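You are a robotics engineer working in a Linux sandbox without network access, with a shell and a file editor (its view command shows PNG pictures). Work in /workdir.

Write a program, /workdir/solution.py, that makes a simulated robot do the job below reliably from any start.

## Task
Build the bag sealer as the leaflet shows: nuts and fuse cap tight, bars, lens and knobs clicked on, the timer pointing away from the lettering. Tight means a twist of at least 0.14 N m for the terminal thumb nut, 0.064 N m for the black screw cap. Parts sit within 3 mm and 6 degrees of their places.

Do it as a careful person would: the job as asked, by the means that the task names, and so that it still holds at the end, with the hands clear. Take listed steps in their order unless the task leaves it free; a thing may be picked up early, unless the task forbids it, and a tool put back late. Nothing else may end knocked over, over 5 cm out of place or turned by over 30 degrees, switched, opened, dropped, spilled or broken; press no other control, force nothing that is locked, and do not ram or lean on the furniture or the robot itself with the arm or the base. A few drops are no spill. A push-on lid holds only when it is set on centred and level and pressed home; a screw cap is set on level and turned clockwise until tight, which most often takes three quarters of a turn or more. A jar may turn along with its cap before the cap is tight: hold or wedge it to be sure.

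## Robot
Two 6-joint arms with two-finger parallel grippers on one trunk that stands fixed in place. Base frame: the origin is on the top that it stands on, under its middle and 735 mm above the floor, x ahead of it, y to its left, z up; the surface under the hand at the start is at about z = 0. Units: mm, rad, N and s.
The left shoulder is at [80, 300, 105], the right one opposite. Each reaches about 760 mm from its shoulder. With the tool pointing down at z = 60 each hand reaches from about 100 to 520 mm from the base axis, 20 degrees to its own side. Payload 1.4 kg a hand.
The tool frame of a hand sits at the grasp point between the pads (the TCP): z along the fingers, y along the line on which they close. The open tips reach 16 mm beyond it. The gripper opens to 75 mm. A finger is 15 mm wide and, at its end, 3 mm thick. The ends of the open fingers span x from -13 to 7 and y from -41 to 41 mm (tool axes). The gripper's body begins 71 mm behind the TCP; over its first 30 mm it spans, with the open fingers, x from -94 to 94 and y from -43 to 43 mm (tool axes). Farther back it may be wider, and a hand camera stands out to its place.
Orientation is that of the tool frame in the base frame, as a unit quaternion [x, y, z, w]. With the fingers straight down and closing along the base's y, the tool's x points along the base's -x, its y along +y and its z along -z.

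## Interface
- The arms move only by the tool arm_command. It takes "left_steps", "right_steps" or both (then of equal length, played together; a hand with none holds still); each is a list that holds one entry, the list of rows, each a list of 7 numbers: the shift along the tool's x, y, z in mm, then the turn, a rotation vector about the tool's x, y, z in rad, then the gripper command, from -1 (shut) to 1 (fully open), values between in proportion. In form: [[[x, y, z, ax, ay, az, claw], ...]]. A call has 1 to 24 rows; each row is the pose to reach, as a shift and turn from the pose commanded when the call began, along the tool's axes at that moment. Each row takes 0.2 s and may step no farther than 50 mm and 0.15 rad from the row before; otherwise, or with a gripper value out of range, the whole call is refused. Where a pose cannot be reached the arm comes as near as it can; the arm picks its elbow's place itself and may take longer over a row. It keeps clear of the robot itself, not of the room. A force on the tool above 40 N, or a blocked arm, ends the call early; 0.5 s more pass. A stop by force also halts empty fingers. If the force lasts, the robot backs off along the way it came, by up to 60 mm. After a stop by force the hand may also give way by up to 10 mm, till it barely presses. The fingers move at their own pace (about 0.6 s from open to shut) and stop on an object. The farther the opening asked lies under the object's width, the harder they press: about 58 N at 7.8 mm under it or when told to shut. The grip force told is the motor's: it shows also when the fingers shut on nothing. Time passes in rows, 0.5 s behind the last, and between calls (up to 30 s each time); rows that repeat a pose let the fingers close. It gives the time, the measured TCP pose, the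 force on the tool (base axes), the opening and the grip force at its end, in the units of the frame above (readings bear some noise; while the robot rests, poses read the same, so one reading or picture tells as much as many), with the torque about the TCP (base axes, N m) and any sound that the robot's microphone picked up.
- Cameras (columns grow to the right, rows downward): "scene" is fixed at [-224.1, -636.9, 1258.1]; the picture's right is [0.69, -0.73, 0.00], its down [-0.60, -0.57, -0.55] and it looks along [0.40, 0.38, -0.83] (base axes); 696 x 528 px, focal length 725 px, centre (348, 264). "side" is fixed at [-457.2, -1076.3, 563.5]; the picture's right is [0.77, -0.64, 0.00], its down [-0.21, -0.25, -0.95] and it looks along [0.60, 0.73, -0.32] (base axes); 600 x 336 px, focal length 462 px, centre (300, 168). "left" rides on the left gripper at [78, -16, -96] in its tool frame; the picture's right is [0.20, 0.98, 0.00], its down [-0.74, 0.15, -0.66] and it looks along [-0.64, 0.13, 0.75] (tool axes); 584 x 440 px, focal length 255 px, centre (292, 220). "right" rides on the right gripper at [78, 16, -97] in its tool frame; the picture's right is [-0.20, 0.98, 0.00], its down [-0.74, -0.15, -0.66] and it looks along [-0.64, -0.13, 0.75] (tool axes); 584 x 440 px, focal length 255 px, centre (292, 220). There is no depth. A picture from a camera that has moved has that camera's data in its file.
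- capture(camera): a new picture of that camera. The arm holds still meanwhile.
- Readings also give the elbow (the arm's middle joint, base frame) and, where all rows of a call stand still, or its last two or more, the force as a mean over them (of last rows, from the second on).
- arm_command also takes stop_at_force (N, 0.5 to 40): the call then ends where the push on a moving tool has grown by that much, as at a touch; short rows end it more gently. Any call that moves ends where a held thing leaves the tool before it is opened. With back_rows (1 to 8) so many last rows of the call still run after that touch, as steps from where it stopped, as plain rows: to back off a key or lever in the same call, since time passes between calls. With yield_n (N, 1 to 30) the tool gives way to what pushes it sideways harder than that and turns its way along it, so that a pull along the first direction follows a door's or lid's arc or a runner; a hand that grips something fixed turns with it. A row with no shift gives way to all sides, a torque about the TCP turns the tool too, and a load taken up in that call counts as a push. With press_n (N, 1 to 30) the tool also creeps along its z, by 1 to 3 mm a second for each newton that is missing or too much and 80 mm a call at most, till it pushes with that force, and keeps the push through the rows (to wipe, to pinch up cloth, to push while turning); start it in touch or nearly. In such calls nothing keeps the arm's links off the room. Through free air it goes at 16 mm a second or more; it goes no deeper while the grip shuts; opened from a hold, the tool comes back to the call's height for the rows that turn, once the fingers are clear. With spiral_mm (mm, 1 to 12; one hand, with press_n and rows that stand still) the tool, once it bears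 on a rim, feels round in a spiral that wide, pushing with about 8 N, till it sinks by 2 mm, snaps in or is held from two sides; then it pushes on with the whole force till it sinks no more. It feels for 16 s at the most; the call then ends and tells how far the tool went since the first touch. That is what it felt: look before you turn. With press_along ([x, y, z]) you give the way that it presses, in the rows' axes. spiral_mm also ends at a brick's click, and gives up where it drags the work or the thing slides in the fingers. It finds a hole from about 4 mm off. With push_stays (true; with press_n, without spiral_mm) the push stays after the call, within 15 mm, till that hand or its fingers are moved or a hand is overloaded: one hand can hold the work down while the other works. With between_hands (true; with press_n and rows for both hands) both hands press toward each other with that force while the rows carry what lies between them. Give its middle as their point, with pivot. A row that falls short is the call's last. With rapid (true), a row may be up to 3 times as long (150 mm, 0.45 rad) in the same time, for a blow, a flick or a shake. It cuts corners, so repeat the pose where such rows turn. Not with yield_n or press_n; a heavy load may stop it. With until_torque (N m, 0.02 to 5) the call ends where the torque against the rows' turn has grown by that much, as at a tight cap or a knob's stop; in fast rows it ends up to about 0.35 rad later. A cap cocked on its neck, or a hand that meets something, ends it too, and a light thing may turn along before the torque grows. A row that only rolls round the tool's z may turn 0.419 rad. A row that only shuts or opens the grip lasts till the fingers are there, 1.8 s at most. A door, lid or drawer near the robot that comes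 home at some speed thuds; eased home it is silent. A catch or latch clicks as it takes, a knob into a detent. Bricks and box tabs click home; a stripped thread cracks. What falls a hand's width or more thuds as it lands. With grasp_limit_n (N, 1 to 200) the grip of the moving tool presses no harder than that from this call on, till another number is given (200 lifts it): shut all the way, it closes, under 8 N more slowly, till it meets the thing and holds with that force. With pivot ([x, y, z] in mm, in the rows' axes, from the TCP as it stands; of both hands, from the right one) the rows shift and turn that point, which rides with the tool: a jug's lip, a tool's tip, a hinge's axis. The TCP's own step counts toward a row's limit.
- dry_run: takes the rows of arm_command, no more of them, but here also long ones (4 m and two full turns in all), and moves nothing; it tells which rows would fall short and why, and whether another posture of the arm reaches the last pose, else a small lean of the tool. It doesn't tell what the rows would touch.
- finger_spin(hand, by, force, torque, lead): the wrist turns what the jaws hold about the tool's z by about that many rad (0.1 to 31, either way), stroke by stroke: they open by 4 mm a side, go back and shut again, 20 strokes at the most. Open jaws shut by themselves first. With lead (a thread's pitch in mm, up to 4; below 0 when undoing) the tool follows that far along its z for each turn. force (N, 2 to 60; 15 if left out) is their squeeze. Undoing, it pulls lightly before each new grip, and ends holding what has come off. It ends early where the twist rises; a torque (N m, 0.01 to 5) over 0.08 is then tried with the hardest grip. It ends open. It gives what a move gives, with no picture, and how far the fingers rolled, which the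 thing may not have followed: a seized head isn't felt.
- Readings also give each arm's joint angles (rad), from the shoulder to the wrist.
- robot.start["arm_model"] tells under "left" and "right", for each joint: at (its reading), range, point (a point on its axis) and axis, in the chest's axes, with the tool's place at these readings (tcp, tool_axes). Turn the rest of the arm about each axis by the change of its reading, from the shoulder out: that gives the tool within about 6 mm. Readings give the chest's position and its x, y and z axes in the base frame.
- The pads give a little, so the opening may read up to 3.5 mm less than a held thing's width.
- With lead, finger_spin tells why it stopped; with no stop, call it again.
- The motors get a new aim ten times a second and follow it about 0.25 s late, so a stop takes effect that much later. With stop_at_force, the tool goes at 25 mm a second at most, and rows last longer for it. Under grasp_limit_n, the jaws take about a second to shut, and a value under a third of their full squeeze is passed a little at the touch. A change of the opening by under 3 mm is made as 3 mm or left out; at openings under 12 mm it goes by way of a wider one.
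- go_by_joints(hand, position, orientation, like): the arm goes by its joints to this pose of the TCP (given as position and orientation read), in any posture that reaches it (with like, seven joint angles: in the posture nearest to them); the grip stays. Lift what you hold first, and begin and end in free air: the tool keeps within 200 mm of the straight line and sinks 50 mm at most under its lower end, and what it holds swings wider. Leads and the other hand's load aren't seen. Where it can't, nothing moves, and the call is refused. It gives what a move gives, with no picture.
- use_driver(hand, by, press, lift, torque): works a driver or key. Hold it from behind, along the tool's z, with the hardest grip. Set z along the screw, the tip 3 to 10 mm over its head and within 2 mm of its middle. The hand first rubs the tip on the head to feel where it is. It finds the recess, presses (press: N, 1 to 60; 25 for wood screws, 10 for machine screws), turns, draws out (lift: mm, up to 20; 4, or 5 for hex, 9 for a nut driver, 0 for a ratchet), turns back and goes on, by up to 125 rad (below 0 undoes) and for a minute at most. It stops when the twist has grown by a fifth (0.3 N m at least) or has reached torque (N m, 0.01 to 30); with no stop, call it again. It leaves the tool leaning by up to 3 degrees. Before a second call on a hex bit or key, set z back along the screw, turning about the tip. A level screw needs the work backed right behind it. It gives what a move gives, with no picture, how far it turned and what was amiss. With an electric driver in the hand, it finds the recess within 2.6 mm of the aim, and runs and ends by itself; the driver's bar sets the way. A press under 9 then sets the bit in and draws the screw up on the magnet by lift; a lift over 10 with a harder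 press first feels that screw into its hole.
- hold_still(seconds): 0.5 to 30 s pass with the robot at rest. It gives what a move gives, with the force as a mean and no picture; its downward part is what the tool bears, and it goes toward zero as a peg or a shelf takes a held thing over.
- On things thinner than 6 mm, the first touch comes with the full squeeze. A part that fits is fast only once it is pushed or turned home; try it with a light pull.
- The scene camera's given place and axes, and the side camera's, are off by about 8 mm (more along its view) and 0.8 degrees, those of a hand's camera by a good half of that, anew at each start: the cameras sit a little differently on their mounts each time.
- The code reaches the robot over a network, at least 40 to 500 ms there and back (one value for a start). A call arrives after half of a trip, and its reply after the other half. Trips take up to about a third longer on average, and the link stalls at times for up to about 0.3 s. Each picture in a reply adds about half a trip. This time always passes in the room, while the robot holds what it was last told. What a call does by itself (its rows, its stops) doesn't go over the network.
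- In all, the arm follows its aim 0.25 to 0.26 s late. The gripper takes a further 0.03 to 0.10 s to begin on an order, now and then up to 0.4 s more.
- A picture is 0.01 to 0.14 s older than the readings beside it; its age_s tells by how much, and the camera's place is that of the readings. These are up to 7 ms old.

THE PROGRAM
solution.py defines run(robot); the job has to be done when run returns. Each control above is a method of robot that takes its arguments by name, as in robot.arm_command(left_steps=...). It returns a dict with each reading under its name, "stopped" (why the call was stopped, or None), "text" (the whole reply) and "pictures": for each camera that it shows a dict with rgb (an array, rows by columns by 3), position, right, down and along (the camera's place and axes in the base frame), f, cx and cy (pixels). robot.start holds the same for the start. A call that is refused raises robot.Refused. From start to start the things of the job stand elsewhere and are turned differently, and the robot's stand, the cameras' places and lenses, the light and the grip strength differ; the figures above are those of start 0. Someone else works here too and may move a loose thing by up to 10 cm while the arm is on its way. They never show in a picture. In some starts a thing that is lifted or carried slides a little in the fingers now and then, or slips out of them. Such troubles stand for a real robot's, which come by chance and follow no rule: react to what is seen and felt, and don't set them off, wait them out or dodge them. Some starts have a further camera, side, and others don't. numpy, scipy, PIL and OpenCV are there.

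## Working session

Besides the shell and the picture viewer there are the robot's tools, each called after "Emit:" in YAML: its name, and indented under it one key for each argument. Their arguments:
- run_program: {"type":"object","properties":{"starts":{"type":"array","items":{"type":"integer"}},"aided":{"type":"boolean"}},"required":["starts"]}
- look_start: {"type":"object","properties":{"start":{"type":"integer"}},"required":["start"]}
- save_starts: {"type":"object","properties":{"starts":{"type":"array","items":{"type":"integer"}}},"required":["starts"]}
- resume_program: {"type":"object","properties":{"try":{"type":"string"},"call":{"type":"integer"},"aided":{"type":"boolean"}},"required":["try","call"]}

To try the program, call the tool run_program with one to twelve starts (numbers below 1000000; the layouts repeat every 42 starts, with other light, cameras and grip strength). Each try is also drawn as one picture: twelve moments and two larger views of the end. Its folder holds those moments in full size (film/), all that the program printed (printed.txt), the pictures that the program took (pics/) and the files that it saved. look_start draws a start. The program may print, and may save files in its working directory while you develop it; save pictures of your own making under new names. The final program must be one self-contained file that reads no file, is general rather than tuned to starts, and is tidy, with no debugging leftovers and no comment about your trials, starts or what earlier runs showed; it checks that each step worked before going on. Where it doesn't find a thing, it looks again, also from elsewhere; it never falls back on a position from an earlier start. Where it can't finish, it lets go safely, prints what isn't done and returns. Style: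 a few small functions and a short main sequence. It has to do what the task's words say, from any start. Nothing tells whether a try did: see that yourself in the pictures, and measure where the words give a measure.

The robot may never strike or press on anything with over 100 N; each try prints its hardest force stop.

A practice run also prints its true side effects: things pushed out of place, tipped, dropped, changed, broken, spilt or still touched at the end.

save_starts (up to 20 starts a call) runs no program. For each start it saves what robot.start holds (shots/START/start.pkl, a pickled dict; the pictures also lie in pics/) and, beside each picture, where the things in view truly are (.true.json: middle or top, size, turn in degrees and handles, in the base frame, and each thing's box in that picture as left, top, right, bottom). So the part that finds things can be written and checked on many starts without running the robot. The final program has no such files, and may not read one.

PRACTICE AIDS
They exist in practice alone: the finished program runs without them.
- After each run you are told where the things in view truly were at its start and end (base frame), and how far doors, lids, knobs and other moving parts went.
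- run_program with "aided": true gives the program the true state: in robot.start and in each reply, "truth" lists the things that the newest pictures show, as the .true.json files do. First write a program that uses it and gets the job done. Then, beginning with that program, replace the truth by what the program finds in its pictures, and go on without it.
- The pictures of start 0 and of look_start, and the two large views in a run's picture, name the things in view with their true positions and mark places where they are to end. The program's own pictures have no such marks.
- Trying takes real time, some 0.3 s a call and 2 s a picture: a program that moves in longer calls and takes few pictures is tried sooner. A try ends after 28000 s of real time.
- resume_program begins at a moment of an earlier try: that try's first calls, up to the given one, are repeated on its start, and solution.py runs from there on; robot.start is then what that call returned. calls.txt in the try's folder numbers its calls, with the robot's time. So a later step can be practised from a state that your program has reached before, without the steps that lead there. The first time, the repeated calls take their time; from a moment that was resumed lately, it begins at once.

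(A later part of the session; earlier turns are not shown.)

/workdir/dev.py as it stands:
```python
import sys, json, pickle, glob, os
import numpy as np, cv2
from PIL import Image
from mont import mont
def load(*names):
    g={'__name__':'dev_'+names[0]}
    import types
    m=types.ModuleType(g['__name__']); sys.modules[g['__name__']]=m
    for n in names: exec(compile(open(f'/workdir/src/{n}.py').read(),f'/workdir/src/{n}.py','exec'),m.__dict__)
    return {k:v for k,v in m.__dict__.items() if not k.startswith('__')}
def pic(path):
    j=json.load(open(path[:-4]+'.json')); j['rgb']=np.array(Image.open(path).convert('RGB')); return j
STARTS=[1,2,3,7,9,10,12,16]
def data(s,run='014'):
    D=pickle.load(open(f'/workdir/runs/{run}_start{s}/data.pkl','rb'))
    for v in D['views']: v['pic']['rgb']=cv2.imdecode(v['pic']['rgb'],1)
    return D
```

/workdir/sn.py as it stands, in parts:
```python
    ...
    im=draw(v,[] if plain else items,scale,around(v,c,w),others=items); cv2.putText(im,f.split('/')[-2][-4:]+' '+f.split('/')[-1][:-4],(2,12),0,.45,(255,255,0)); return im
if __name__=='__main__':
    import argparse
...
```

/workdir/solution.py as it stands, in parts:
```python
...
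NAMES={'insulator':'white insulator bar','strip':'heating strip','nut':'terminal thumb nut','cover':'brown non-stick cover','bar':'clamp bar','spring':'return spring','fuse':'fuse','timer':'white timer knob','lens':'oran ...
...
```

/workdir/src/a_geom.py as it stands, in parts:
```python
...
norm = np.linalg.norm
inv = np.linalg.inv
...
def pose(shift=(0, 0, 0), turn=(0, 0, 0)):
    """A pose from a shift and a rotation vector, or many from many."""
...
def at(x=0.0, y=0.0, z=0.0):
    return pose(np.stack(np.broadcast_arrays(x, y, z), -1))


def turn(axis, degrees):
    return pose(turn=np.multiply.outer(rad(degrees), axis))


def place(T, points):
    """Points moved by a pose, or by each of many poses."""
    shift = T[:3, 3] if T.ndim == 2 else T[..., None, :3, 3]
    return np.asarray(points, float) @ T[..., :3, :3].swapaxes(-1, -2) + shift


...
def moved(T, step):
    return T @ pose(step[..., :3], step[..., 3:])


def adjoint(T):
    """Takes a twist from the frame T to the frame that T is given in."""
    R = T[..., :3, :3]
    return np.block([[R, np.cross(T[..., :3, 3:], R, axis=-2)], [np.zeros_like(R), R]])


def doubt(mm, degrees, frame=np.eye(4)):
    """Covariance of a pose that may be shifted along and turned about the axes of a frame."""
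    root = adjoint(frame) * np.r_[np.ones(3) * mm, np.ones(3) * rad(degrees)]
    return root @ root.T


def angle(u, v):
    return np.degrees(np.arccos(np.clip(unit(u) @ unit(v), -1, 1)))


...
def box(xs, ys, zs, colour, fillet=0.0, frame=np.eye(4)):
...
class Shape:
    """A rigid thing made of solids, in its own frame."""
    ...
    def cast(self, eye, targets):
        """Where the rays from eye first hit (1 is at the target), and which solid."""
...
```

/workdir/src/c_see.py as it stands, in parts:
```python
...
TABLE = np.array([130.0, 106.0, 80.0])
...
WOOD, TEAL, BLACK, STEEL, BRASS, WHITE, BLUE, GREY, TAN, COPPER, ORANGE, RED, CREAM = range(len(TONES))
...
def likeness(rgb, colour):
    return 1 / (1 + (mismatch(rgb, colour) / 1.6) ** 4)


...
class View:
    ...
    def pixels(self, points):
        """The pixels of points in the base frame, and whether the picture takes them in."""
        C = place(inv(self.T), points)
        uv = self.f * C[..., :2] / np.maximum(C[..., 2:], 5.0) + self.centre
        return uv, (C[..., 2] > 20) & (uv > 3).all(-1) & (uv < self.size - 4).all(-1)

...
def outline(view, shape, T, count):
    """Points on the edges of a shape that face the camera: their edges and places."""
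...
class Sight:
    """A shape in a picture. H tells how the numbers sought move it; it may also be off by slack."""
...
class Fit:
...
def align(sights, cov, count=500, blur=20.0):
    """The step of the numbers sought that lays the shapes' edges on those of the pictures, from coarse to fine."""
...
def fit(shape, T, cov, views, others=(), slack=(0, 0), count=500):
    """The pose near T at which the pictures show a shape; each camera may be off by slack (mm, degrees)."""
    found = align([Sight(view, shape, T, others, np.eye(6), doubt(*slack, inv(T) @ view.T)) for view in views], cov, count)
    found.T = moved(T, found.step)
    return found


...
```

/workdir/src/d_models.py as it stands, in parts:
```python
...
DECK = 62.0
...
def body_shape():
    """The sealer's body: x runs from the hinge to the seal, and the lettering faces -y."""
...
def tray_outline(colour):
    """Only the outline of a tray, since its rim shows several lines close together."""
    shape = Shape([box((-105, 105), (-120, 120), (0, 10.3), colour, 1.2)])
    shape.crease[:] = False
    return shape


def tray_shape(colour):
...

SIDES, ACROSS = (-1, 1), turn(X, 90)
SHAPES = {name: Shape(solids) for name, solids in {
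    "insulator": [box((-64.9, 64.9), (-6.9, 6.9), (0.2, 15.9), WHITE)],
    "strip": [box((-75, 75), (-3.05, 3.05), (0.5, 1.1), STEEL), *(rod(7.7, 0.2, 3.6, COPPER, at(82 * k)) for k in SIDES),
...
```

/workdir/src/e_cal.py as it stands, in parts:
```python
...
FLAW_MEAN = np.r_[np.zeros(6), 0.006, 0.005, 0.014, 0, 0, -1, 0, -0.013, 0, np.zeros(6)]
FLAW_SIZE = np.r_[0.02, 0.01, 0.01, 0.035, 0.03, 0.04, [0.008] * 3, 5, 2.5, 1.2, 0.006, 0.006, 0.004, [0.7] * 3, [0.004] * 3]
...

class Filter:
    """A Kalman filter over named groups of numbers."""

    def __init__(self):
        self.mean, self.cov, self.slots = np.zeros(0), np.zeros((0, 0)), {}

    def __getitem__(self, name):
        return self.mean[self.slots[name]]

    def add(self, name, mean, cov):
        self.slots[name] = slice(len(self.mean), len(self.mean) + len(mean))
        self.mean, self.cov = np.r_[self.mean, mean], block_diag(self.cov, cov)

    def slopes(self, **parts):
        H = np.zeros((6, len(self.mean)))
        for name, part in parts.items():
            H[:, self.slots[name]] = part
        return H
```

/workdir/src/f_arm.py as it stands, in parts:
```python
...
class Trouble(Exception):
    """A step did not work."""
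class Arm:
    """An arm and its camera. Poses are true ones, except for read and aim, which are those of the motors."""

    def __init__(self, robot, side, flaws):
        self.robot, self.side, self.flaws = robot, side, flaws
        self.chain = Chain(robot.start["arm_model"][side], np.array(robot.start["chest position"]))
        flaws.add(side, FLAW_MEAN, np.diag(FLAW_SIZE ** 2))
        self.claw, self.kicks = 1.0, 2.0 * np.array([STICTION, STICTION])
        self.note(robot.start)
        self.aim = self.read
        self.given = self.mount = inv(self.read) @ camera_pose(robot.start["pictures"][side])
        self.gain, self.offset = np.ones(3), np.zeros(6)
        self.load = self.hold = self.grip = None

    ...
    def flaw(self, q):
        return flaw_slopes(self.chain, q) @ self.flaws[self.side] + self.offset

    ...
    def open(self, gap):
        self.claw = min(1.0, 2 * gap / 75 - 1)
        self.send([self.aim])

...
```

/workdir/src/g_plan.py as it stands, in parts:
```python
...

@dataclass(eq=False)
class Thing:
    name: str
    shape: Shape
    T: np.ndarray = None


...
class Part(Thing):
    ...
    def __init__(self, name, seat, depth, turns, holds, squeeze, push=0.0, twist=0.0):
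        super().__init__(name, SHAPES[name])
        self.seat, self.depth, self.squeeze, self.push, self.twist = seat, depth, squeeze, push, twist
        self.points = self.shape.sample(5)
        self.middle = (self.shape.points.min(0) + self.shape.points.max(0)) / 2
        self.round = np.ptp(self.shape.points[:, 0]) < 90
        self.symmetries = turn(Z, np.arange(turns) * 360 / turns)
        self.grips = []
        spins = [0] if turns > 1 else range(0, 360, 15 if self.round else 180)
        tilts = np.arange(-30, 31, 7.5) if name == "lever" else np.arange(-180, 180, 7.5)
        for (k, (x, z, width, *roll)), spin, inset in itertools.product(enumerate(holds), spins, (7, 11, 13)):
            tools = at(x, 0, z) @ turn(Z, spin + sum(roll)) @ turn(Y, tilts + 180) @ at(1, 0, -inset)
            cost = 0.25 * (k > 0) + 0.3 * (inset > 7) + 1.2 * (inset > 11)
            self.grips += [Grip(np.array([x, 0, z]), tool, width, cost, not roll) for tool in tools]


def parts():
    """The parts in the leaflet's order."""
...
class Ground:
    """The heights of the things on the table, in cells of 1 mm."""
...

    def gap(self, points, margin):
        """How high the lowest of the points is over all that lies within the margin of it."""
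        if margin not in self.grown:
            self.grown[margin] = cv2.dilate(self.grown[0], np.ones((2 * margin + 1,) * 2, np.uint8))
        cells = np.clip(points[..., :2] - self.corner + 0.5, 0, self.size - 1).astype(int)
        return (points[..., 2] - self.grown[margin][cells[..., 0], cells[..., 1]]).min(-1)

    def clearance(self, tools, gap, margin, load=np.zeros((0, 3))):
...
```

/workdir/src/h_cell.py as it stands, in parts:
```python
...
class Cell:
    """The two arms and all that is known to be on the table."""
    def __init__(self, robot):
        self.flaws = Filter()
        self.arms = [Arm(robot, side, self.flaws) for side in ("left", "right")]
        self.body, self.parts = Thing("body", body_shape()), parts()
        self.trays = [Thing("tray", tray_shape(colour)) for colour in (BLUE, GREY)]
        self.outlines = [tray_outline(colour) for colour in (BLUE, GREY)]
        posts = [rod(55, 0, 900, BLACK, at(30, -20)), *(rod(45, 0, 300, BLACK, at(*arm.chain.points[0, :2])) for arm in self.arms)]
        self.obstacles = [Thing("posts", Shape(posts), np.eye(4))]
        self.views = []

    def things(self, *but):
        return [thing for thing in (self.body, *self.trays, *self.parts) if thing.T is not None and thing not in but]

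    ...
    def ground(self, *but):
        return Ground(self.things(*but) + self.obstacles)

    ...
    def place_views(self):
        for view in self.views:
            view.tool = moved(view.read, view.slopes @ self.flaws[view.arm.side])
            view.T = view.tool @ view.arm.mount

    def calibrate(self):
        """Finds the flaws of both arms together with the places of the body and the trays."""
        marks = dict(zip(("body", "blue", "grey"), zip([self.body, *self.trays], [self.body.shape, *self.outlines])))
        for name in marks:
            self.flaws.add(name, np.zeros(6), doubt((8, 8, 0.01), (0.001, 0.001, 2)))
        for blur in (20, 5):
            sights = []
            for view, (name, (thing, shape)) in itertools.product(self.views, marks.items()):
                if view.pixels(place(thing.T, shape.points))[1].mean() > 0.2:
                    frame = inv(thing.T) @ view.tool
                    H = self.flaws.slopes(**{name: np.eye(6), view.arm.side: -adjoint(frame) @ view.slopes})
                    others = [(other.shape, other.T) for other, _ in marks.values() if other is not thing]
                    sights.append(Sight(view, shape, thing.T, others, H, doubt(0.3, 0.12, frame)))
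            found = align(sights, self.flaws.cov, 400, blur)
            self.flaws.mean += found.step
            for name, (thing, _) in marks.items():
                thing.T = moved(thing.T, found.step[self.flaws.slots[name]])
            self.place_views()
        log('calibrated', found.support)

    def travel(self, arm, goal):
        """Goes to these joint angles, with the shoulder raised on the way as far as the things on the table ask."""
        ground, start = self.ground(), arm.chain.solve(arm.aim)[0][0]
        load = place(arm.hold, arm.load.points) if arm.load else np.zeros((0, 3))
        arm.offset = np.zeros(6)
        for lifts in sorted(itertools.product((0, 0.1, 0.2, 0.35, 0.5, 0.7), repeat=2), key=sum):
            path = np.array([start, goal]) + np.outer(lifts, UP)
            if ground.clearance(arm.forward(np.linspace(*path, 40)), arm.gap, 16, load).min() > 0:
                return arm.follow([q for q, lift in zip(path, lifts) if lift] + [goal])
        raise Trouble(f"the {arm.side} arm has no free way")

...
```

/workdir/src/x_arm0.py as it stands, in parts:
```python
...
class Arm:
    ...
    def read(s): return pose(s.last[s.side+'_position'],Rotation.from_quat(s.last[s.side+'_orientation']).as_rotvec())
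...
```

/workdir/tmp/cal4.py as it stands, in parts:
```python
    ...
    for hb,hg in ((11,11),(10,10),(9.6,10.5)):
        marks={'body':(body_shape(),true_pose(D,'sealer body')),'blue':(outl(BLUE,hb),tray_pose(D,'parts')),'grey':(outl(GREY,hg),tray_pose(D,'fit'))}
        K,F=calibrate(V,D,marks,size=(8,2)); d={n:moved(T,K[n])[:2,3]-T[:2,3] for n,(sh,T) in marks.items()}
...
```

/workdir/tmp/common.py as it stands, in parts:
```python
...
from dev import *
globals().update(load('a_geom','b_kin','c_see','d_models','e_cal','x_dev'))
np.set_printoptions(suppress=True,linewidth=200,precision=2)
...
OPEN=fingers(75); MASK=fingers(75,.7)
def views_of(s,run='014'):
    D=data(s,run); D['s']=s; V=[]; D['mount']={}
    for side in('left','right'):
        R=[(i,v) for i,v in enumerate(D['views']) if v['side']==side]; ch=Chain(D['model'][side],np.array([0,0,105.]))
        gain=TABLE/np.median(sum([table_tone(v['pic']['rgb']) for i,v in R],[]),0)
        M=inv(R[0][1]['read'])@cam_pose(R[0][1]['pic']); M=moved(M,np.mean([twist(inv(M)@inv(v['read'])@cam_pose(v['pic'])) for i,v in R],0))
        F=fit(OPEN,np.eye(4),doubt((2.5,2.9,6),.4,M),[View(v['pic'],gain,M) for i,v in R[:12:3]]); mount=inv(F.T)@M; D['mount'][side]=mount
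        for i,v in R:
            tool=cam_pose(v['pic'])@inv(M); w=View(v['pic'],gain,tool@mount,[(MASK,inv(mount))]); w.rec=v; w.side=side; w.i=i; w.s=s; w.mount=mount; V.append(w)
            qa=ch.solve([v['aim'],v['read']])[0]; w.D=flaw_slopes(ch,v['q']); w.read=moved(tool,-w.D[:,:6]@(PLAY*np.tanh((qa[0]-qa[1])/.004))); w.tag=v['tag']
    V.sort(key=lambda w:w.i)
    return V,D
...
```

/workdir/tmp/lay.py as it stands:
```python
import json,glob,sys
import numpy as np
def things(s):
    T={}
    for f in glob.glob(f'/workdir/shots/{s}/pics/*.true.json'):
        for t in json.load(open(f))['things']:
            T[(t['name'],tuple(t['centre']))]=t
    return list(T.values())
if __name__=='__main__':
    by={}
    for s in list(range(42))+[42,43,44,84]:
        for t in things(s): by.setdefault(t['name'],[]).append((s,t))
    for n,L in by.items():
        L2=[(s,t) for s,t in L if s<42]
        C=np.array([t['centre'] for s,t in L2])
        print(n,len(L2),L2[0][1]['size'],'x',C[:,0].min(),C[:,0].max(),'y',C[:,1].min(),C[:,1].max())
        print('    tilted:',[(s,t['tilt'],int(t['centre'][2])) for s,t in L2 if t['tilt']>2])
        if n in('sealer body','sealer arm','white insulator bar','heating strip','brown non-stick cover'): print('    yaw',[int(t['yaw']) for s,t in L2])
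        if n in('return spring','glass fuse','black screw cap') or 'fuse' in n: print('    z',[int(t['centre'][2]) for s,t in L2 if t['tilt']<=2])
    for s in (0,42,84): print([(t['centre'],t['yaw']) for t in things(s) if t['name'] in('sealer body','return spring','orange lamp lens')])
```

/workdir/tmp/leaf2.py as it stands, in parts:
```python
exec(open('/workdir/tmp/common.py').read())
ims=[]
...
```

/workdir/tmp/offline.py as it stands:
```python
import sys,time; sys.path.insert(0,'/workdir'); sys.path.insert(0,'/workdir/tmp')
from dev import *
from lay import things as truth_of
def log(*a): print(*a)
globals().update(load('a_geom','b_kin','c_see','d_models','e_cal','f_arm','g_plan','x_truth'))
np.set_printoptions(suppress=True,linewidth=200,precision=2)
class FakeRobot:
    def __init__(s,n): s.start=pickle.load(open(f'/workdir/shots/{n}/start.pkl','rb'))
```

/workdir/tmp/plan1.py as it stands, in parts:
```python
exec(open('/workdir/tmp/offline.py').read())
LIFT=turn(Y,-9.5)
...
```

View /workdir/tmp/m.png

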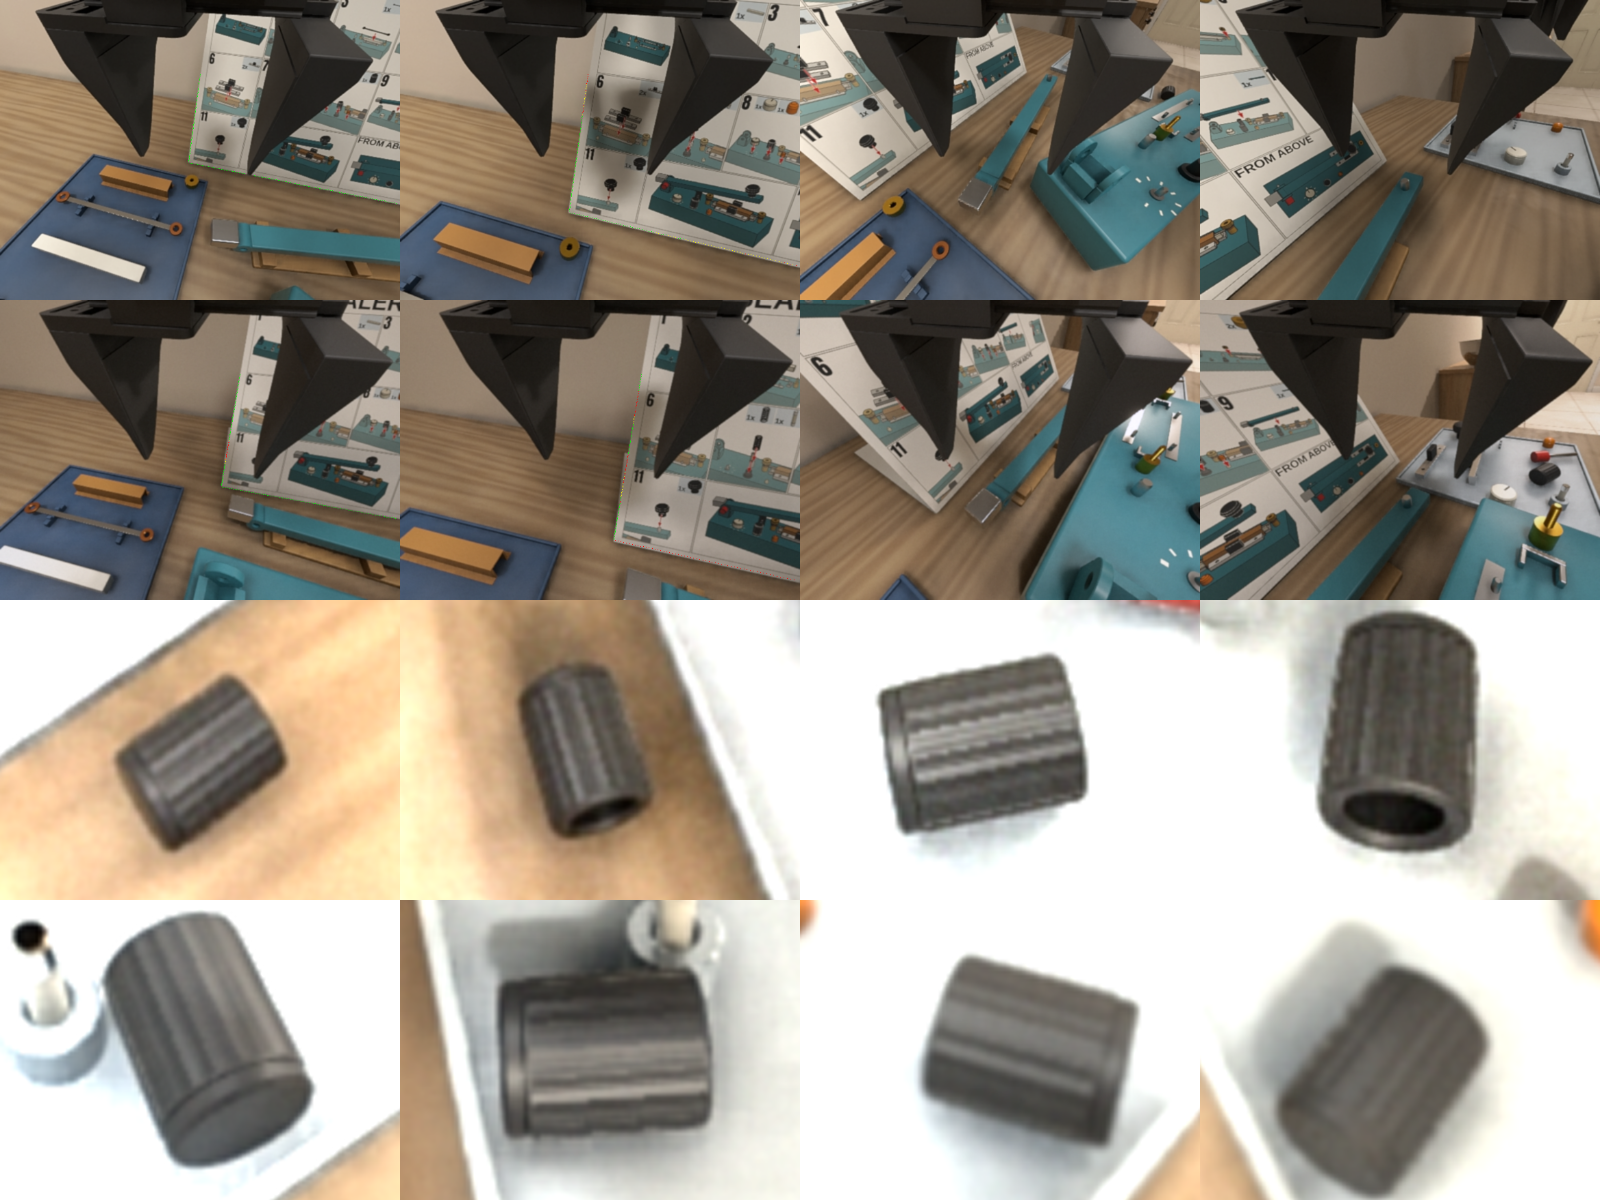

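```bash
cd /workdir && cat > src/i_find.py <<'E'


# ---------------------------------------------------------------- finding things

CELL = 2
GRID = np.dstack(np.mgrid[40:680:CELL, -600:640:CELL]).astype(np.float32)


def grown(mask, cells):
    return cv2.dilate(mask.astype(np.uint8), np.ones((2 * cells + 1,) * 2, np.uint8)) > 0


def mosaic(views, heights, things):
    """The table from above: the mean colour in which the views show each cell at its height."""
    points = np.dstack([GRID, heights + 0 * GRID[..., 0]])
    total, weights = np.zeros(points.shape, np.float32), np.zeros(points.shape[:2], np.float32)
    for view in views:
        uv, shown = view.pixels(points)
        hidden = np.zeros(shown[2::4, 2::4].shape, bool)
        hidden[shown[2::4, 2::4]] = view.cast(things, points[2::4, 2::4][shown[2::4, 2::4]])[0] < 0
        distance = norm(points - view.T[:3, 3], axis=2)
        weight = (shown & (distance < 520) & ~grown(hidden, 1).repeat(4, 0).repeat(4, 1)) * (300 / distance) ** 3
        total += weight[..., None] * view.colours(uv)
        weights += weight
    return np.where(weights[..., None] > 0, total / (weights[..., None] + 1e-9), TABLE).astype(np.float32)


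def stencil(shape, T):
    """The colours of a shape from above, round the origin; -1 beside it."""
    reach = (abs(place(T, shape.points)[:, :2]).max(0) / CELL).astype(int) + 5
    cells = np.dstack([*np.mgrid[-reach[0]:reach[0] + 1, -reach[1]:reach[1] + 1] * CELL, np.zeros(2 * reach + 1)])
    solid = shape.cast(place(inv(T), 1e4 * Z), place(inv(T), cells.reshape(-1, 3)))[1]
    return np.where(solid >= 0, shape.colours[solid], -1).reshape(cells.shape[:2])


def matches(shape, turns, evidence, count):
    """The places at which the evidence of each colour best fits the shape from above, each with the turns that suit it."""
    scores = []
    for T in turns:
        colours = stencil(shape, T)
        ring = grown(colours >= 0, 4) & ~grown(colours >= 0, 1)
        masks = [(colour, colours == colour) for colour in set(colours.flat) - {-1} if (colours == colour).sum() > 12]
        scores.append(np.mean([cv2.filter2D(evidence(colour), -1, mask / mask.sum() - ring / ring.sum()) for colour, mask in masks], 0))
    scores = np.array(scores)
    best = scores.max(0)
    for _ in range(count):
        i, j = np.unravel_index(best.argmax(), best.shape)
        near = scores[:, max(i - 1, 0):i + 2, max(j - 1, 0):j + 2].max((1, 2))
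        yield best[i, j], [at(*GRID[i, j]) @ turns[k] for k in np.argsort(-near) if near[k] >= 0.8 * near.max()]
        best[norm(GRID - GRID[i, j], axis=2) < 20] = -1


def find_furniture(cell):
    """Finds the body, the trays and the leaflet roughly, calibrates on them, and tells which way round they stand."""
    blue, grey = cell.trays
    low, high = mosaic(cell.views, 8, []), mosaic(cell.views, DECK, [])
    for thing, rgb, colour, (x, y) in ((cell.body, high, TEAL, (175, 55)), (blue, low, BLUE, (105, 120)), (grey, low, GREY, (105, 120))):
        evidence = likeness(rgb, colour)
        block = Shape([box((-x, x), (-y, y), (0, 1), colour)])
        score, (thing.T, *_) = next(matches(block, turn(Z, np.arange(-180, 0, 3)), lambda _: evidence, 1))
        log(thing.name,'%.2f'%score,thing.T[:2,3])
        if score < 0.15:
            raise Trouble(f"the {thing.name} is not to be seen")
    turn_right_way(cell, cell.body, doubt(12, 3))
    cell.calibrate()
    for thing in (cell.body, *cell.trays):
        turn_right_way(cell, thing, doubt(0.5, 0.1))
    evidence = likeness(mosaic(cell.views, 2, cell.scenery()), WHITE) * (GRID[..., 0] > grey.T[0, 3] + 60)
    foot = Shape([box((0, 40), (-212, 212), (0, 1), WHITE)])
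    T = next(matches(foot, turn(Z, np.arange(-20, 21, 4)), lambda _: evidence, 1))[1][0]
    found = fit(LEAFLET, T, doubt((12, 15, 0.01), (0.01, 0.5, 3)), facing(cell.views, T, cell.scenery(), 14), cell.scenery(), (0.5, 0.2), 200)
    log('leaflet %.2f'%found.support,T[:2,3],found.T[:2,3])
    cell.obstacles.append(Thing("leaflet", LEAFLET, found.T))


def turn_right_way(cell, thing, cov):
    views = facing(cell.views, at(0, 0, 110) @ thing.T, [], 6)
    fits = [fit(thing.shape, thing.T @ turn(Z, half), cov, views, slack=(0.5, 0.2) if cov[0, 0] < 1 else (5, 2), count=1500) for half in (0, 180)]
    log('  way',thing.name,['%.3f'%f.support for f in fits])
    if fits[1].support > fits[0].support:
        thing.T = thing.T @ turn(Z, 180)


def facing(views, T, things, count):
    """The nearest views that show a place."""
    point = T[:3, 3] + 6 * Z
    views = [view for view in views if view.pixels(point)[1] and view.cast(things, point[None])[0][0] > -8]
    return sorted(views, key=lambda view: norm(view.T[:3, 3] - point))[:count]


def seek(cell, wanted, views):
    """Finds these parts in the views. Those that don't show keep no pose."""
    for part in wanted:
        part.T = None
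    floor = Ground([cell.body, *cell.trays])
    deck = floor.heights(GRID, 0) > DECK - 5
    rgb = mosaic(views, np.where(deck, DECK + 9, 13), [(cell.body.shape, cell.body.T)])
    odd = 1 - np.max([likeness(rgb, colour) for colour in (WOOD, BLUE, GREY)] + [deck * likeness(rgb, TEAL)], 0)
    for part in sorted(wanted, key=lambda part: SEEK_ORDER.index(part.name)):
        known = (cell.ground(cell.body, *cell.trays).heights(GRID, 4) > 0) | (floor.heights(GRID, 3) > DECK + 1) | (GRID[..., 0] < 85)
        evidence = functools.cache(lambda colour: (odd * ~known * (1 if colour == STEEL else likeness(rgb, colour))).astype(np.float32))
        best = Fit(None, None, 0.4, 0)
        for score, poses in matches(part.shape, part.rests, evidence, 4):
            found = best_pose(cell, part, poses, views, floor)
            log('   ',part.name,'%.2f'%score,len(poses),'%.2f'%found.support,place(found.T,part.middle),'%.0f'%angle(found.T[:3,2],Z))
            best = max(best, found, key=lambda f: f.support)
            if best.support > 0.58:
                break
        part.T = best.T


def best_pose(cell, part, poses, views, floor):
    """Of some rough poses, the one that the pictures bear out best."""
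    scenery, middle = cell.scenery(), pose(part.middle)
    poses = [at(0, 0, part.perch - floor.gap(place(T, part.points), 0)) @ T for T in poses[:20]]
    views = facing(views, poses[0] @ middle, scenery, 6)
    if not views:
        return Fit(None, None, 0.0, 0, poses[0])
    spin = 0.01 if len(part.symmetries) > 2 else 6
    cov = doubt(2.5, (12, 12, spin) if part.round else (5, 2, spin), middle)
    fits = [fit(part.shape, T, cov, views[:4], scenery, (0.4, 0.15), 80) for T in poses]
    fits = [fit(part.shape, f.T, cov / 2, views, scenery, (0.4, 0.15), 250) for f in sorted(fits, key=lambda f: -f.support)[:3]]
    return max(fits, key=lambda f: f.support)


SEEK_ORDER = ["lever", "insulator", "strip", "cover", "bar", "knob", "pin", "timer", "cap", "lens", "nut", "spring", "fuse"]
E
python3 - <<'E'
s=open('/workdir/src/g_plan.py').read()
s=s.replace('''        self.grips = []
''','''        tilts = {"nut": (0, 35, 90, 180), "pin": (90,), "bar": (0, 98), "knob": (0, 120, 180), "lever": (0,), "strip": (0,)}.get(name, (0, 90, 180))
        yaws = lambda tilt: range(0, 360, 30 if self.round else 6) if tilt % 180 or turns < 24 else [0]
        self.rests = np.array([turn(Z, yaw) @ turn(X, tilt) @ pose(-self.middle) for tilt in tilts for yaw in yaws(tilt)
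                               if yaw < 180 or tilt % 180 or turns == 1])
        self.perch = 13 if name == "lever" else 0
        self.grips = []
''')
s=s.replace('''    def gap(self, points, margin):
        """How high the lowest of the points is over all that lies within the margin of it."""
        if margin not in self.grown:
            self.grown[margin] = cv2.dilate(self.grown[0], np.ones((2 * margin + 1,) * 2, np.uint8))
        cells = np.clip(points[..., :2] - self.corner + 0.5, 0, self.size - 1).astype(int)
        return (points[..., 2] - self.grown[margin][cells[..., 0], cells[..., 1]]).min(-1)
''','''    def heights(self, points, margin):
        """The height of all that lies within the margin of each point."""
        if margin not in self.grown:
            self.grown[margin] = cv2.dilate(self.grown[0], np.ones((2 * margin + 1,) * 2, np.uint8))
        cells = np.clip(points[..., :2] - self.corner + 0.5, 0, self.size - 1).astype(int)
        return self.grown[margin][cells[..., 0], cells[..., 1]]

    def gap(self, points, margin):
        return (points[..., 2] - self.heights(points, margin)).min(-1)
''')
open('/workdir/src/g_plan.py','w').write(s)
s=open('/workdir/src/d_models.py').read()
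s=s.replace('''SIDES, ACROSS =''','''LEAFLET = Shape([box((0, 1.5), (-212, 212), (1, 300), WHITE, frame=turn(Y, 27.5))])
SIDES, ACROSS =''')
open('/workdir/src/d_models.py','w').write(s)
s=open('/workdir/src/h_cell.py').read()
s=s.replace("doubt((8, 8, 0.01), (0.001, 0.001, 2))","doubt((15, 15, 0.01), (0.001, 0.001, 4))").replace("for blur in (20, 5):","for blur in (25, 10, 4):")
open('/workdir/src/h_cell.py','w').write(s)
E
cat > tmp/det1.py <<'E'
exec(open('/workdir/tmp/offline.py').read())
import types
mod=load('a_geom','b_kin','c_see','d_models','e_cal','f_arm','g_plan','h_cell','i_find','x_truth','x_dev'); globals().update(mod); sys.modules['dev_a_geom'].log=log; sys.modules['dev_a_geom'].DEG=np.r_[1,1,1,57.3,57.3,57.3]
def old_cell(s):
    src=open('/workdir/tmp/common.py').read(); g=dict(globals()); exec(src[src.index('OPEN='):],g); V,D=g['views_of'](s)
    R=FakeRobot(s); R.start['arm_model']=D['model']; c=Cell(R)
    for v in V:
        v.arm=c.arms[v.side=='right']; v.arm.mount=v.mount; v.slopes=v.D
    c.views=[v for v in V if v.tag=='survey']; c.place_views(); return c,V
def report(c,TT):
    b=[t for t in TT if t['name']=='sealer body'][0]; print('BODY',c.body.T[:2,3]-b['centre'][:2],'yaw %.1f'%((np.degrees(np.arctan2(c.body.T[1,0],c.body.T[0,0]))-b['yaw']+180)%360-180),'trays',[round(np.degrees(np.arctan2(t.T[1,0],t.T[0,0]))) for t in c.trays])
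    for p in c.parts:
        L=[t for t in TT if t['name']==NAMES[p.name]]
        if p.T is None: print('RES',p.name,'NOT FOUND',[t['centre'] for t in L]); continue
        if not L: continue
        m=place(p.T,p.middle); t=min(L,key=lambda t:norm(t['centre']-m)); d=m-t['centre']; d[:2]-=c.body.T[:2,3]-b['centre'][:2]; tilt=angle(p.T[:3,2],Z); tilt=abs(tilt-90) if p.name=='pin' else tilt
        dy=(np.degrees(np.arctan2(p.T[1,0],p.T[0,0]))-t['yaw']+180)%360-180
        bad=norm(d[:2])>7 or abs(d[2])>2.5 or abs(tilt-t['tilt'])>6 or (len(p.symmetries)==1 and abs(dy)>8)
        if bad: print('RES',p.name,d,'tilt %.0f/%d'%(tilt,t['tilt']),'dyaw %.0f'%dy)
if __name__=='__main__':
  for s in map(int,sys.argv[1:]):
    t0=time.time(); c,V=old_cell(s); find_furniture(c); t1=time.time(); seek(c,c.parts,c.views); print('TIME',s,t1-t0,time.time()-t1); report(c,truth_of(s))
E
(python3 tmp/det1.py 1 > tmp/o1.txt 2>&1 &  python3 tmp/det1.py 12 > tmp/o2.txt 2>&1; wait); cat tmp/o1.txt tmp/o2.txt
```

```text
numpy/_core/fromnumeric.py:3860: RuntimeWarning: Mean of empty slice.
  return _methods._mean(a, axis=axis, dtype=dtype,
numpy/_core/_methods.py:144: RuntimeWarning: invalid value encountered in scalar divide
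  ret = ret.dtype.type(ret / rcount)
body 0.61 [234.  52.]
tray 0.50 [372. 408.]
tray 0.69 [ 350. -246.]
  way body ['0.707', '0.234']
calibrated 0.6525636749207775
  way body ['0.656', '0.236']
  way tray ['0.576', '0.504']
  way tray ['0.274', '0.229']
leaflet 0.67 [520. 200.] [525.51 177.17]
    lever 0.45 1 0.49 [416.4  220.85  19.93] 25
    lever 0.44 1 0.46 [423.79 183.6   22.55] 24
    lever 0.44 1 0.21 [412.66 262.04  25.08] 8
    lever 0.43 1 0.23 [406.68 295.6   24.81] 27
    insulator 0.47 8 0.72 [320.97 435.43  14.71] 4
    strip 0.40 1 0.80 [375.26 440.9   16.26] 4
    cover 0.91 6 0.75 [426.96 443.69  17.18] 1
    bar 0.58 72 0.21 [ 469.32 -297.54   17.57] 106
    bar 0.56 8 0.26 [ 109.79 -347.59   19.51] 82
    bar 0.55 55 0.22 [ 109.91 -242.14    7.01] 95
    bar 0.54 7 0.26 [ 121.3  -272.25   24.18] 17
    bar 0.58 72 0.21 [ 469.32 -297.54   17.57] 106
    bar 0.56 8 0.26 [ 109.79 -347.59   19.51] 82
    bar 0.55 55 0.22 [ 109.91 -242.14    7.01] 95
    bar 0.54 7 0.26 [ 121.3  -272.25   24.18] 17
    knob 0.73 8 0.19 [ 109.01 -255.4    15.23] 23
    knob 0.72 14 0.39 [ 468.48 -300.26   21.13] 174
    knob 0.60 6 0.24 [ 102.65 -363.58   24.95] 138
    knob 0.48 5 0.19 [ 108.   -200.01   16.71] 141
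    pin 0.43 1 0.25 [ 411.37 -355.4     5.79] 95
    pin 0.32 2 0.17 [512.86 238.17   5.74] 102
    pin 0.32 2 0.27 [507.98 313.55  10.25] 92
    pin 0.32 1 0.54 [ 395.28 -344.12    2.9 ] 101
    timer 0.50 36 0.19 [638.19 -40.68   7.26] 158
    timer 0.49 18 0.25 [633.36 412.99  18.  ] 82
    timer 0.49 6 0.12 [ 278.18 -325.28   21.52] 107
    timer 0.48 30 0.26 [593.78 -39.82  14.7 ] 100
    cap 0.88 12 0.33 [ 466.29 -296.31   22.94] 93
    cap 0.64 4 0.20 [ 104.8  -382.12   18.23] 92
    cap 0.61 4 0.27 [  97.01 -203.13    4.15] 89
    cap 0.58 10 0.19 [ 103.39 -253.34   16.49] 87
    lens 0.39 14 0.71 [454.87 364.82  20.97] 54
    nut 0.30 14 0.59 [237.82 522.35  12.36] 1
    nut 0.21 19 0.39 [383.53 241.64  14.45] 84
    nut 0.13 12 0.18 [471.67 368.91  11.11] 67
    nut 0.11 9 0.31 [388.32 224.98  14.37] 97
    nut 0.11 12 0.17 [ 307.14 -339.4    16.19] 89
    spring 0.66 4 0.40 [ 248.43 -177.62    9.12] 98
    spring 0.65 10 0.28 [ 478.11 -299.25   12.12] 99
    spring 0.61 2 0.17 [ 333.   -299.58   26.6 ] 13
    spring 0.61 6 0.25 [ 100.21 -379.58   11.43] 59
Traceback (most recent call last):
  File "/workdir/tmp/det1.py", line 22, in <module>
    t0=time.time(); c,V=old_cell(s); find_furniture(c); t1=time.time(); seek(c,c.parts,c.views); print('TIME',s,t1-t0,time.time()-t1); report(c,truth_of(s))
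                                                                        ~~~~^^^^^^^^^^^^^^^^^^^
  File "/workdir/src/i_find.py", line 103, in seek
    for score, poses in matches(part.shape, part.rests, evidence, 4):
                        ~~~~~~~^^^^^^^^^^^^^^^^^^^^^^^^^^^^^^^^^^^^^
  File "/workdir/src/i_find.py", line 44, in matches
    scores = np.array(scores)
ValueError: setting an array element with a sequence. The requested array has an inhomogeneous shape after 1 dimensions. The detected shape was (14,) + inhomogeneous part.
numpy/_core/fromnumeric.py:3860: RuntimeWarning: Mean of empty slice.
  return _methods._mean(a, axis=axis, dtype=dtype,
numpy/_core/_methods.py:144: RuntimeWarning: invalid value encountered in scalar divide
  ret = ret.dtype.type(ret / rcount)
body 0.58 [260. 106.]
tray 0.42 [376. 468.]
tray 0.62 [ 326. -208.]
  way body ['0.669', '0.230']
calibrated 0.6359902325479106
  way body ['0.611', '0.196']
  way tray ['0.591', '0.534']
  way tray ['0.427', '0.457']
leaflet 0.33 [490.  68.] [505.28  87.16]
    lever 0.44 1 0.47 [458.15 228.1   31.37] 4
    lever 0.42 1 0.37 [458.76 253.52  31.56] 4
    lever 0.41 1 0.35 [458.91 269.59  32.72] 4
    lever 0.41 1 0.49 [457.99 212.35  31.29] 4
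    insulator 0.61 8 0.76 [363.23 470.1   14.22] 178
    strip 0.46 1 0.80 [417.31 471.74  18.14] 2
    cover 0.87 6 0.73 [455.8  520.25  17.38] 1
    bar 0.61 10 0.35 [ 93.22 343.69   8.4 ] 87
    bar 0.57 9 0.30 [ 95.9  256.21   3.92] 97
    bar 0.56 9 0.38 [104.08 324.92   5.99] 39
    bar 0.55 10 0.13 [ 444.93 -309.57   20.5 ] 3
    bar 0.61 10 0.35 [ 93.22 343.69   8.4 ] 87
    bar 0.57 9 0.30 [ 95.9  256.21   3.92] 97
    bar 0.56 9 0.38 [104.08 324.92   5.99] 39
    bar 0.55 10 0.13 [ 444.93 -309.57   20.5 ] 3
    knob 0.65 7 0.20 [ 113.71 -256.18   32.42] 114
    knob 0.59 6 0.32 [102.77 339.77  22.5 ] 125
    knob 0.49 5 0.20 [ 109.31 -383.53   28.96] 112
    knob 0.48 8 0.28 [107.29 263.06  23.46] 125
    pin 0.38 2 0.28 [112.07 318.86   9.01] 90
    pin 0.37 2 0.26 [114.86 294.63  10.61] 101
    pin 0.37 1 0.23 [350.94   8.67  59.38] 92
    pin 0.37 1 0.25 [104.19 343.87  -0.87] 98
    timer 0.65 16 0.20 [ 331.73 -332.95   13.77] 93
    timer 0.58 30 0.13 [ 267.49 -330.11   19.85] 32
    timer 0.53 4 0.17 [ 411.3  -325.12   18.04] 91
    timer 0.50 30 0.18 [ 310.79 -334.08   15.56] 86
    cap 0.69 10 0.26 [ 88.79 341.26   9.71] 90
    cap 0.59 8 0.32 [ 449.78 -307.3     4.87] 91
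    cap 0.55 10 0.20 [ 108.45 -255.52   13.07] 109
    cap 0.52 8 0.29 [  97.7  -216.13   11.19] 90
    lens 0.17 2 0.55 [239.66 556.37   8.58] 26
    lens 0.08 14 0.60 [311.25 467.39  20.46] 55
    nut 0.53 7 0.62 [240.7  558.18  12.81] 89
    nut 0.24 8 0.43 [438.46 260.9   13.01] 85
    nut 0.22 8 0.45 [461.88 575.65   9.78] 84
    nut 0.19 10 0.37 [438.46 152.55  11.29] 80
    nut 0.16 7 0.12 [359.69   7.54  71.7 ] 91
    spring 0.71 6 0.33 [ 99.76 344.81   3.36] 90
    spring 0.66 2 0.25 [ 106.11 -391.23   10.47] 52
    spring 0.61 2 0.23 [ 369.27 -292.14   28.42] 10
    spring 0.60 2 0.30 [ 331.61 -335.61   13.74] 86
Traceback (most recent call last):
  File "/workdir/tmp/det1.py", line 22, in <module>
    t0=time.time(); c,V=old_cell(s); find_furniture(c); t1=time.time(); seek(c,c.parts,c.views); print('TIME',s,t1-t0,time.time()-t1); report(c,truth_of(s))
                                                                        ~~~~^^^^^^^^^^^^^^^^^^^
  File "/workdir/src/i_find.py", line 103, in seek
    for score, poses in matches(part.shape, part.rests, evidence, 4):
                        ~~~~~~~^^^^^^^^^^^^^^^^^^^^^^^^^^^^^^^^^^^^^
  File "/workdir/src/i_find.py", line 44, in matches
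    scores = np.array(scores)
ValueError: setting an array element with a sequence. The requested array has an inhomogeneous shape after 1 dimensions. The detected shape was (14,) + inhomogeneous part.
```

```bash
cd /workdir && python3 - <<'E'
s=open('/workdir/src/h_cell.py').read()
a=s.index('    def calibrate(self):'); b=s.index('    def travel(')
s=s[:a]+'''    def calibrate(self, marks, blurs):
        """Finds the flaws of both arms together with the places of some large things."""
        cov = block_diag(*[np.diag(FLAW_SIZE ** 2)] * 2, *[doubt((15, 15, 0.01), (0.001, 0.001, 4))] * len(marks))
        slots = np.split(np.eye(len(cov)), np.cumsum([len(FLAW_SIZE)] * 2 + [6] * len(marks))[:-1])
        for blur in blurs:
            sights = []
            for view, (mark, slot) in itertools.product(self.views, zip(marks, slots[2:])):
                if view.pixels(place(mark.T, mark.outline.points))[1].mean() > 0.2:
                    frame = inv(mark.T) @ view.tool
                    H = slot - adjoint(frame) @ view.slopes @ slots[self.arms.index(view.arm)]
                    sights.append(Sight(view, mark.outline, mark.T, [(m.outline, m.T) for m in marks if m is not mark], H, doubt(0.3, 0.12, frame)))
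            found = align(sights, cov, 400, blur)
            for arm, slot in zip(self.arms, slots):
                arm.flaws = arm.flaws + slot @ found.step
            for mark, slot in zip(marks, slots[2:]):
                mark.T = moved(mark.T, slot @ found.step)
            self.place_views()
        log('calibrated', found.support)

'''+s[b:]
s=s.replace('''        self.flaws = Filter()
        self.arms = [Arm(robot, side, self.flaws) for side in ("left", "right")]
        self.body, self.parts = Thing("body", body_shape()), parts()
        self.trays = [Thing("tray", tray_shape(colour)) for colour in (BLUE, GREY)]
        self.outlines = [tray_outline(colour) for colour in (BLUE, GREY)]
''','''        self.arms = [Arm(robot, side) for side in ("left", "right")]
        self.body, self.parts = Thing("body", body_shape()), parts()
        self.trays = [Thing("tray", tray_shape(colour), outline=tray_outline(colour)) for colour in (BLUE, GREY)]
''').replace("self.flaws[view.arm.side]","view.arm.flaws")
open('/workdir/src/h_cell.py','w').write(s)
s=open('/workdir/src/f_arm.py').read()
s=s.replace("def __init__(self, robot, side, flaws):","def __init__(self, robot, side):").replace("self.robot, self.side, self.flaws = robot, side, flaws","self.robot, self.side, self.flaws = robot, side, FLAW_MEAN").replace("        flaws.add(side, FLAW_MEAN, np.diag(FLAW_SIZE ** 2))\n","").replace("self.flaws[self.side]","self.flaws")
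open('/workdir/src/f_arm.py','w').write(s)
s=open('/workdir/src/e_cal.py').read()
i=s.index('\n\nclass Filter'); open('/workdir/src/x_filter.py','w').write(s[i:]); open('/workdir/src/e_cal.py','w').write(s[:i])
s=open('/workdir/tmp/common.py').read(); open('/workdir/tmp/common.py','w').write(s.replace("'e_cal','x_dev'","'e_cal','x_filter','x_dev'"))
s=open('/workdir/src/g_plan.py').read()
s=s.replace('''@dataclass(eq=False)
class Thing:
    name: str
    shape: Shape
    T: np.ndarray = None
''','''class Thing:
    def __init__(self, name, shape, T=None, outline=None):
        self.name, self.shape, self.T, self.outline = name, shape, T, outline or shape
''')
open('/workdir/src/g_plan.py','w').write(s)
s=open('/workdir/src/i_find.py').read()
a=s.index('def find_furniture'); b=s.index('    evidence = likeness(mosaic(cell.views, 2')
s=s[:a]+'''def find_block(cell, thing, colour, length, width, height):
    """Puts a large thing where a rectangle of its colour shows."""
    evidence = likeness(mosaic(cell.views, height, cell.scenery()), colour)
    block = Shape([box((-length / 2, length / 2), (-width / 2, width / 2), (0, 1), colour)])
    score, (thing.T, *_) = next(matches(block, turn(Z, np.arange(-180, 0, 3)), lambda _: evidence, 1))
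    log(thing.name,'%.2f'%score,thing.T[:2,3],'%.0f'%np.degrees(np.arctan2(thing.T[1,0],thing.T[0,0])))
    if score < 0.15:
        raise Trouble(f"the {thing.name} is not to be seen")


def find_furniture(cell):
    """Finds the body, the trays and the leaflet, and calibrates the arms on them."""
    blue, grey = cell.trays
    find_block(cell, cell.body, TEAL, 350, 110, DECK)
    turn_right_way(cell, cell.body, doubt(12, 3))
    cell.calibrate([cell.body], (25, 6))
    for tray, colour in zip(cell.trays, (BLUE, GREY)):
        find_block(cell, tray, colour, 210, 240, 8)
    cell.calibrate([cell.body, *cell.trays], (12, 4))
    for tray in cell.trays:
        turn_right_way(cell, tray, doubt(0.5, 0.1))
'''+s[b:]
s=s.replace(".sum() > 12]",".sum() > 8]")
s=s.replace("[deck * likeness(rgb, TEAL)], 0)","[deck * likeness(rgb, TEAL), plates * likeness(rgb, BLACK)], 0)").replace("    rgb = mosaic(views, np.where","    plates = (GRID[..., 0] < 128) & (abs(abs(GRID[..., 1]) - 300) < 112)\n    rgb = mosaic(views, np.where")
open('/workdir/src/i_find.py','w').write(s)
E
sed -i 's/if __name__==.__main__.:/if len(sys.argv)>1 and sys.argv[0].endswith("det1.py"):/' tmp/det1.py
(python3 tmp/det1.py 1 > tmp/o1.txt 2>&1 &  python3 tmp/det1.py 12 > tmp/o2.txt 2>&1; wait); cat tmp/o1.txt tmp/o2.txt | cut -c1-150
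```

```text
body 0.61 [234.  52.] -117
  way body ['0.707', '0.234']
calibrated 0.6957817377741667
tray 0.63 [352. 396.] -90
tray 0.90 [ 352. -254.] -90
calibrated 0.7484462287853288
  way tray ['0.576', '0.503']
  way tray ['0.615', '0.560']
leaflet 0.80 [506. 134.] [510.11 130.22]
    lever 0.52 2 0.57 [415.71  85.15  28.18] 3
    lever 0.51 2 0.60 [409.97 116.43  28.91] 1
    insulator 0.48 4 0.72 [327.14 403.65  14.5 ] 4
    strip 0.65 1 0.80 [380.84 403.28  17.79] 3
    cover 0.92 6 0.75 [433.24 403.1   17.15] 1
    bar 0.78 4 0.59 [ 445.92 -215.51   21.31] 0
    bar 0.71 5 0.71 [ 397.59 -215.82   20.75] 1
    knob 0.91 13 0.69 [ 434.17 -310.81   20.99] 1
    pin 0.50 1 0.36 [ 353.98 -391.53    6.53] 82
    pin 0.49 1 0.65 [ 359.32 -346.29   14.64] 104
    timer 0.79 34 0.71 [ 336.37 -185.48   11.7 ] 179
    cap 0.80 8 0.68 [ 209.64 -198.17   10.11] 90
    lens 0.83 2 0.79 [ 281.24 -330.54   14.1 ] 1
    nut 0.96 26 0.69 [457.12 321.65  11.5 ] 1
    nut 0.31 15 0.60 [251.61 496.81  12.25] 1
    spring 0.53 2 0.31 [403.33  36.23  19.01] 162
    spring 0.52 2 0.39 [388.83 104.23  23.91] 23
    spring 0.51 4 0.11 [460.   -53.06   7.32] 94
    spring 0.51 2 0.71 [450.98 -15.84   3.54] 82
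    fuse 0.67 2 0.14 [108.78 -75.96  74.49] 21
    fuse 0.66 4 0.48 [503.63 325.36   8.77] 86
    fuse 0.66 2 0.39 [447.83   7.91  14.27] 148
    fuse 0.66 2 0.20 [323.72 153.2   73.39] 19
TIME 1 14.749634981155396 24.33410620689392
BODY [-12.42   2.85] yaw 0.6 trays [-90, -89]
RES spring [ 204.4  -396.69  -23.46] tilt 82/0 dyaw -177
RES timer [ 4.79  0.66 -3.3 ] tilt 179/0 dyaw 135
RES lever [ 1.39  3.57 -2.09] tilt 1/0 dyaw -179
body 0.58 [260. 106.] -87
  way body ['0.669', '0.230']
calibrated 0.7087642754909306
tray 0.65 [366. 448.] -90
tray 0.86 [ 330. -220.] -90
calibrated 0.7532908635164663
  way tray ['0.593', '0.527']
  way tray ['0.588', '0.545']
leaflet 0.79 [480.  88.] [481.48  86.41]
    lever 0.51 1 0.57 [425.29 107.63  28.81] 1
    lever 0.50 2 0.75 [427.   138.53  29.57] 0
    insulator 0.67 4 0.77 [350.29 448.93  14.42] 179
    strip 0.60 1 0.81 [404.15 447.67  18.37] 2
    cover 0.84 6 0.73 [445.37 493.83  17.41] 1
    bar 0.73 5 0.58 [ 419.3  -187.47   20.23] 0
    bar 0.66 5 0.65 [ 371.05 -187.33   19.9 ] 0
    bar 0.73 5 0.58 [ 419.3  -187.47   20.23] 0
    bar 0.63 60 0.27 [ 410.23 -314.88   22.56] 98
    bar 0.55 79 0.24 [ 233.99 -244.64   18.59] 89
    bar 0.36 2 0.37 [396.63 195.37   6.06] 111
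    knob 0.84 12 0.67 [ 402.44 -312.83   17.73] 1
    pin 0.49 2 0.24 [316.54   1.56  66.22] 88
    pin 0.45 1 0.47 [ 296.1  -320.24    8.1 ] 63
    pin 0.45 1 0.62 [ 324.15 -334.24   11.96] 89
    timer 0.77 35 0.67 [ 315.12 -139.79   11.49] 179
    cap 0.92 8 0.68 [ 234.22 -245.33   15.88] 91
    lens 0.67 2 0.79 [ 291.27 -237.29   13.69] 2
    nut 0.86 26 0.68 [297.13 450.25  11.57] 0
    nut 0.52 8 0.62 [233.33 543.4   12.23] 89
    spring 0.57 2 0.39 [409.63 236.96  22.24] 156
    spring 0.56 2 0.15 [459.82 550.12  31.38] 171
    spring 0.54 4 0.63 [444.76 144.36   5.04] 88
    fuse 0.89 2 0.00 [320. -26.  16.] 0
    fuse 0.82 2 0.23 [318.74  11.31  15.76] 168
    fuse 0.81 2 0.17 [320.04  -6.55  16.26] 11
    fuse 0.77 2 0.12 [316.58 -58.6   75.45] 23
TIME 12 15.318832635879517 29.189850091934204
BODY [-9.08 -5.59] yaw -0.4 trays [-91, -90]
RES insulator [4.38 1.52 0.42] tilt 179/0 dyaw 179
RES spring [ 241.84 -171.05  -15.96] tilt 88/0 dyaw 32
RES fuse NOT FOUND [[262.0, -151.0, 22.0]]
RES timer [-1.8  -1.2  -3.51] tilt 179/0 dyaw -33
RES pin [-3.76 -1.65 -3.04] tilt 1/0 dyaw 1
RES knob [-2.48 -3.24 -5.27] tilt 1/0 dyaw -23
```

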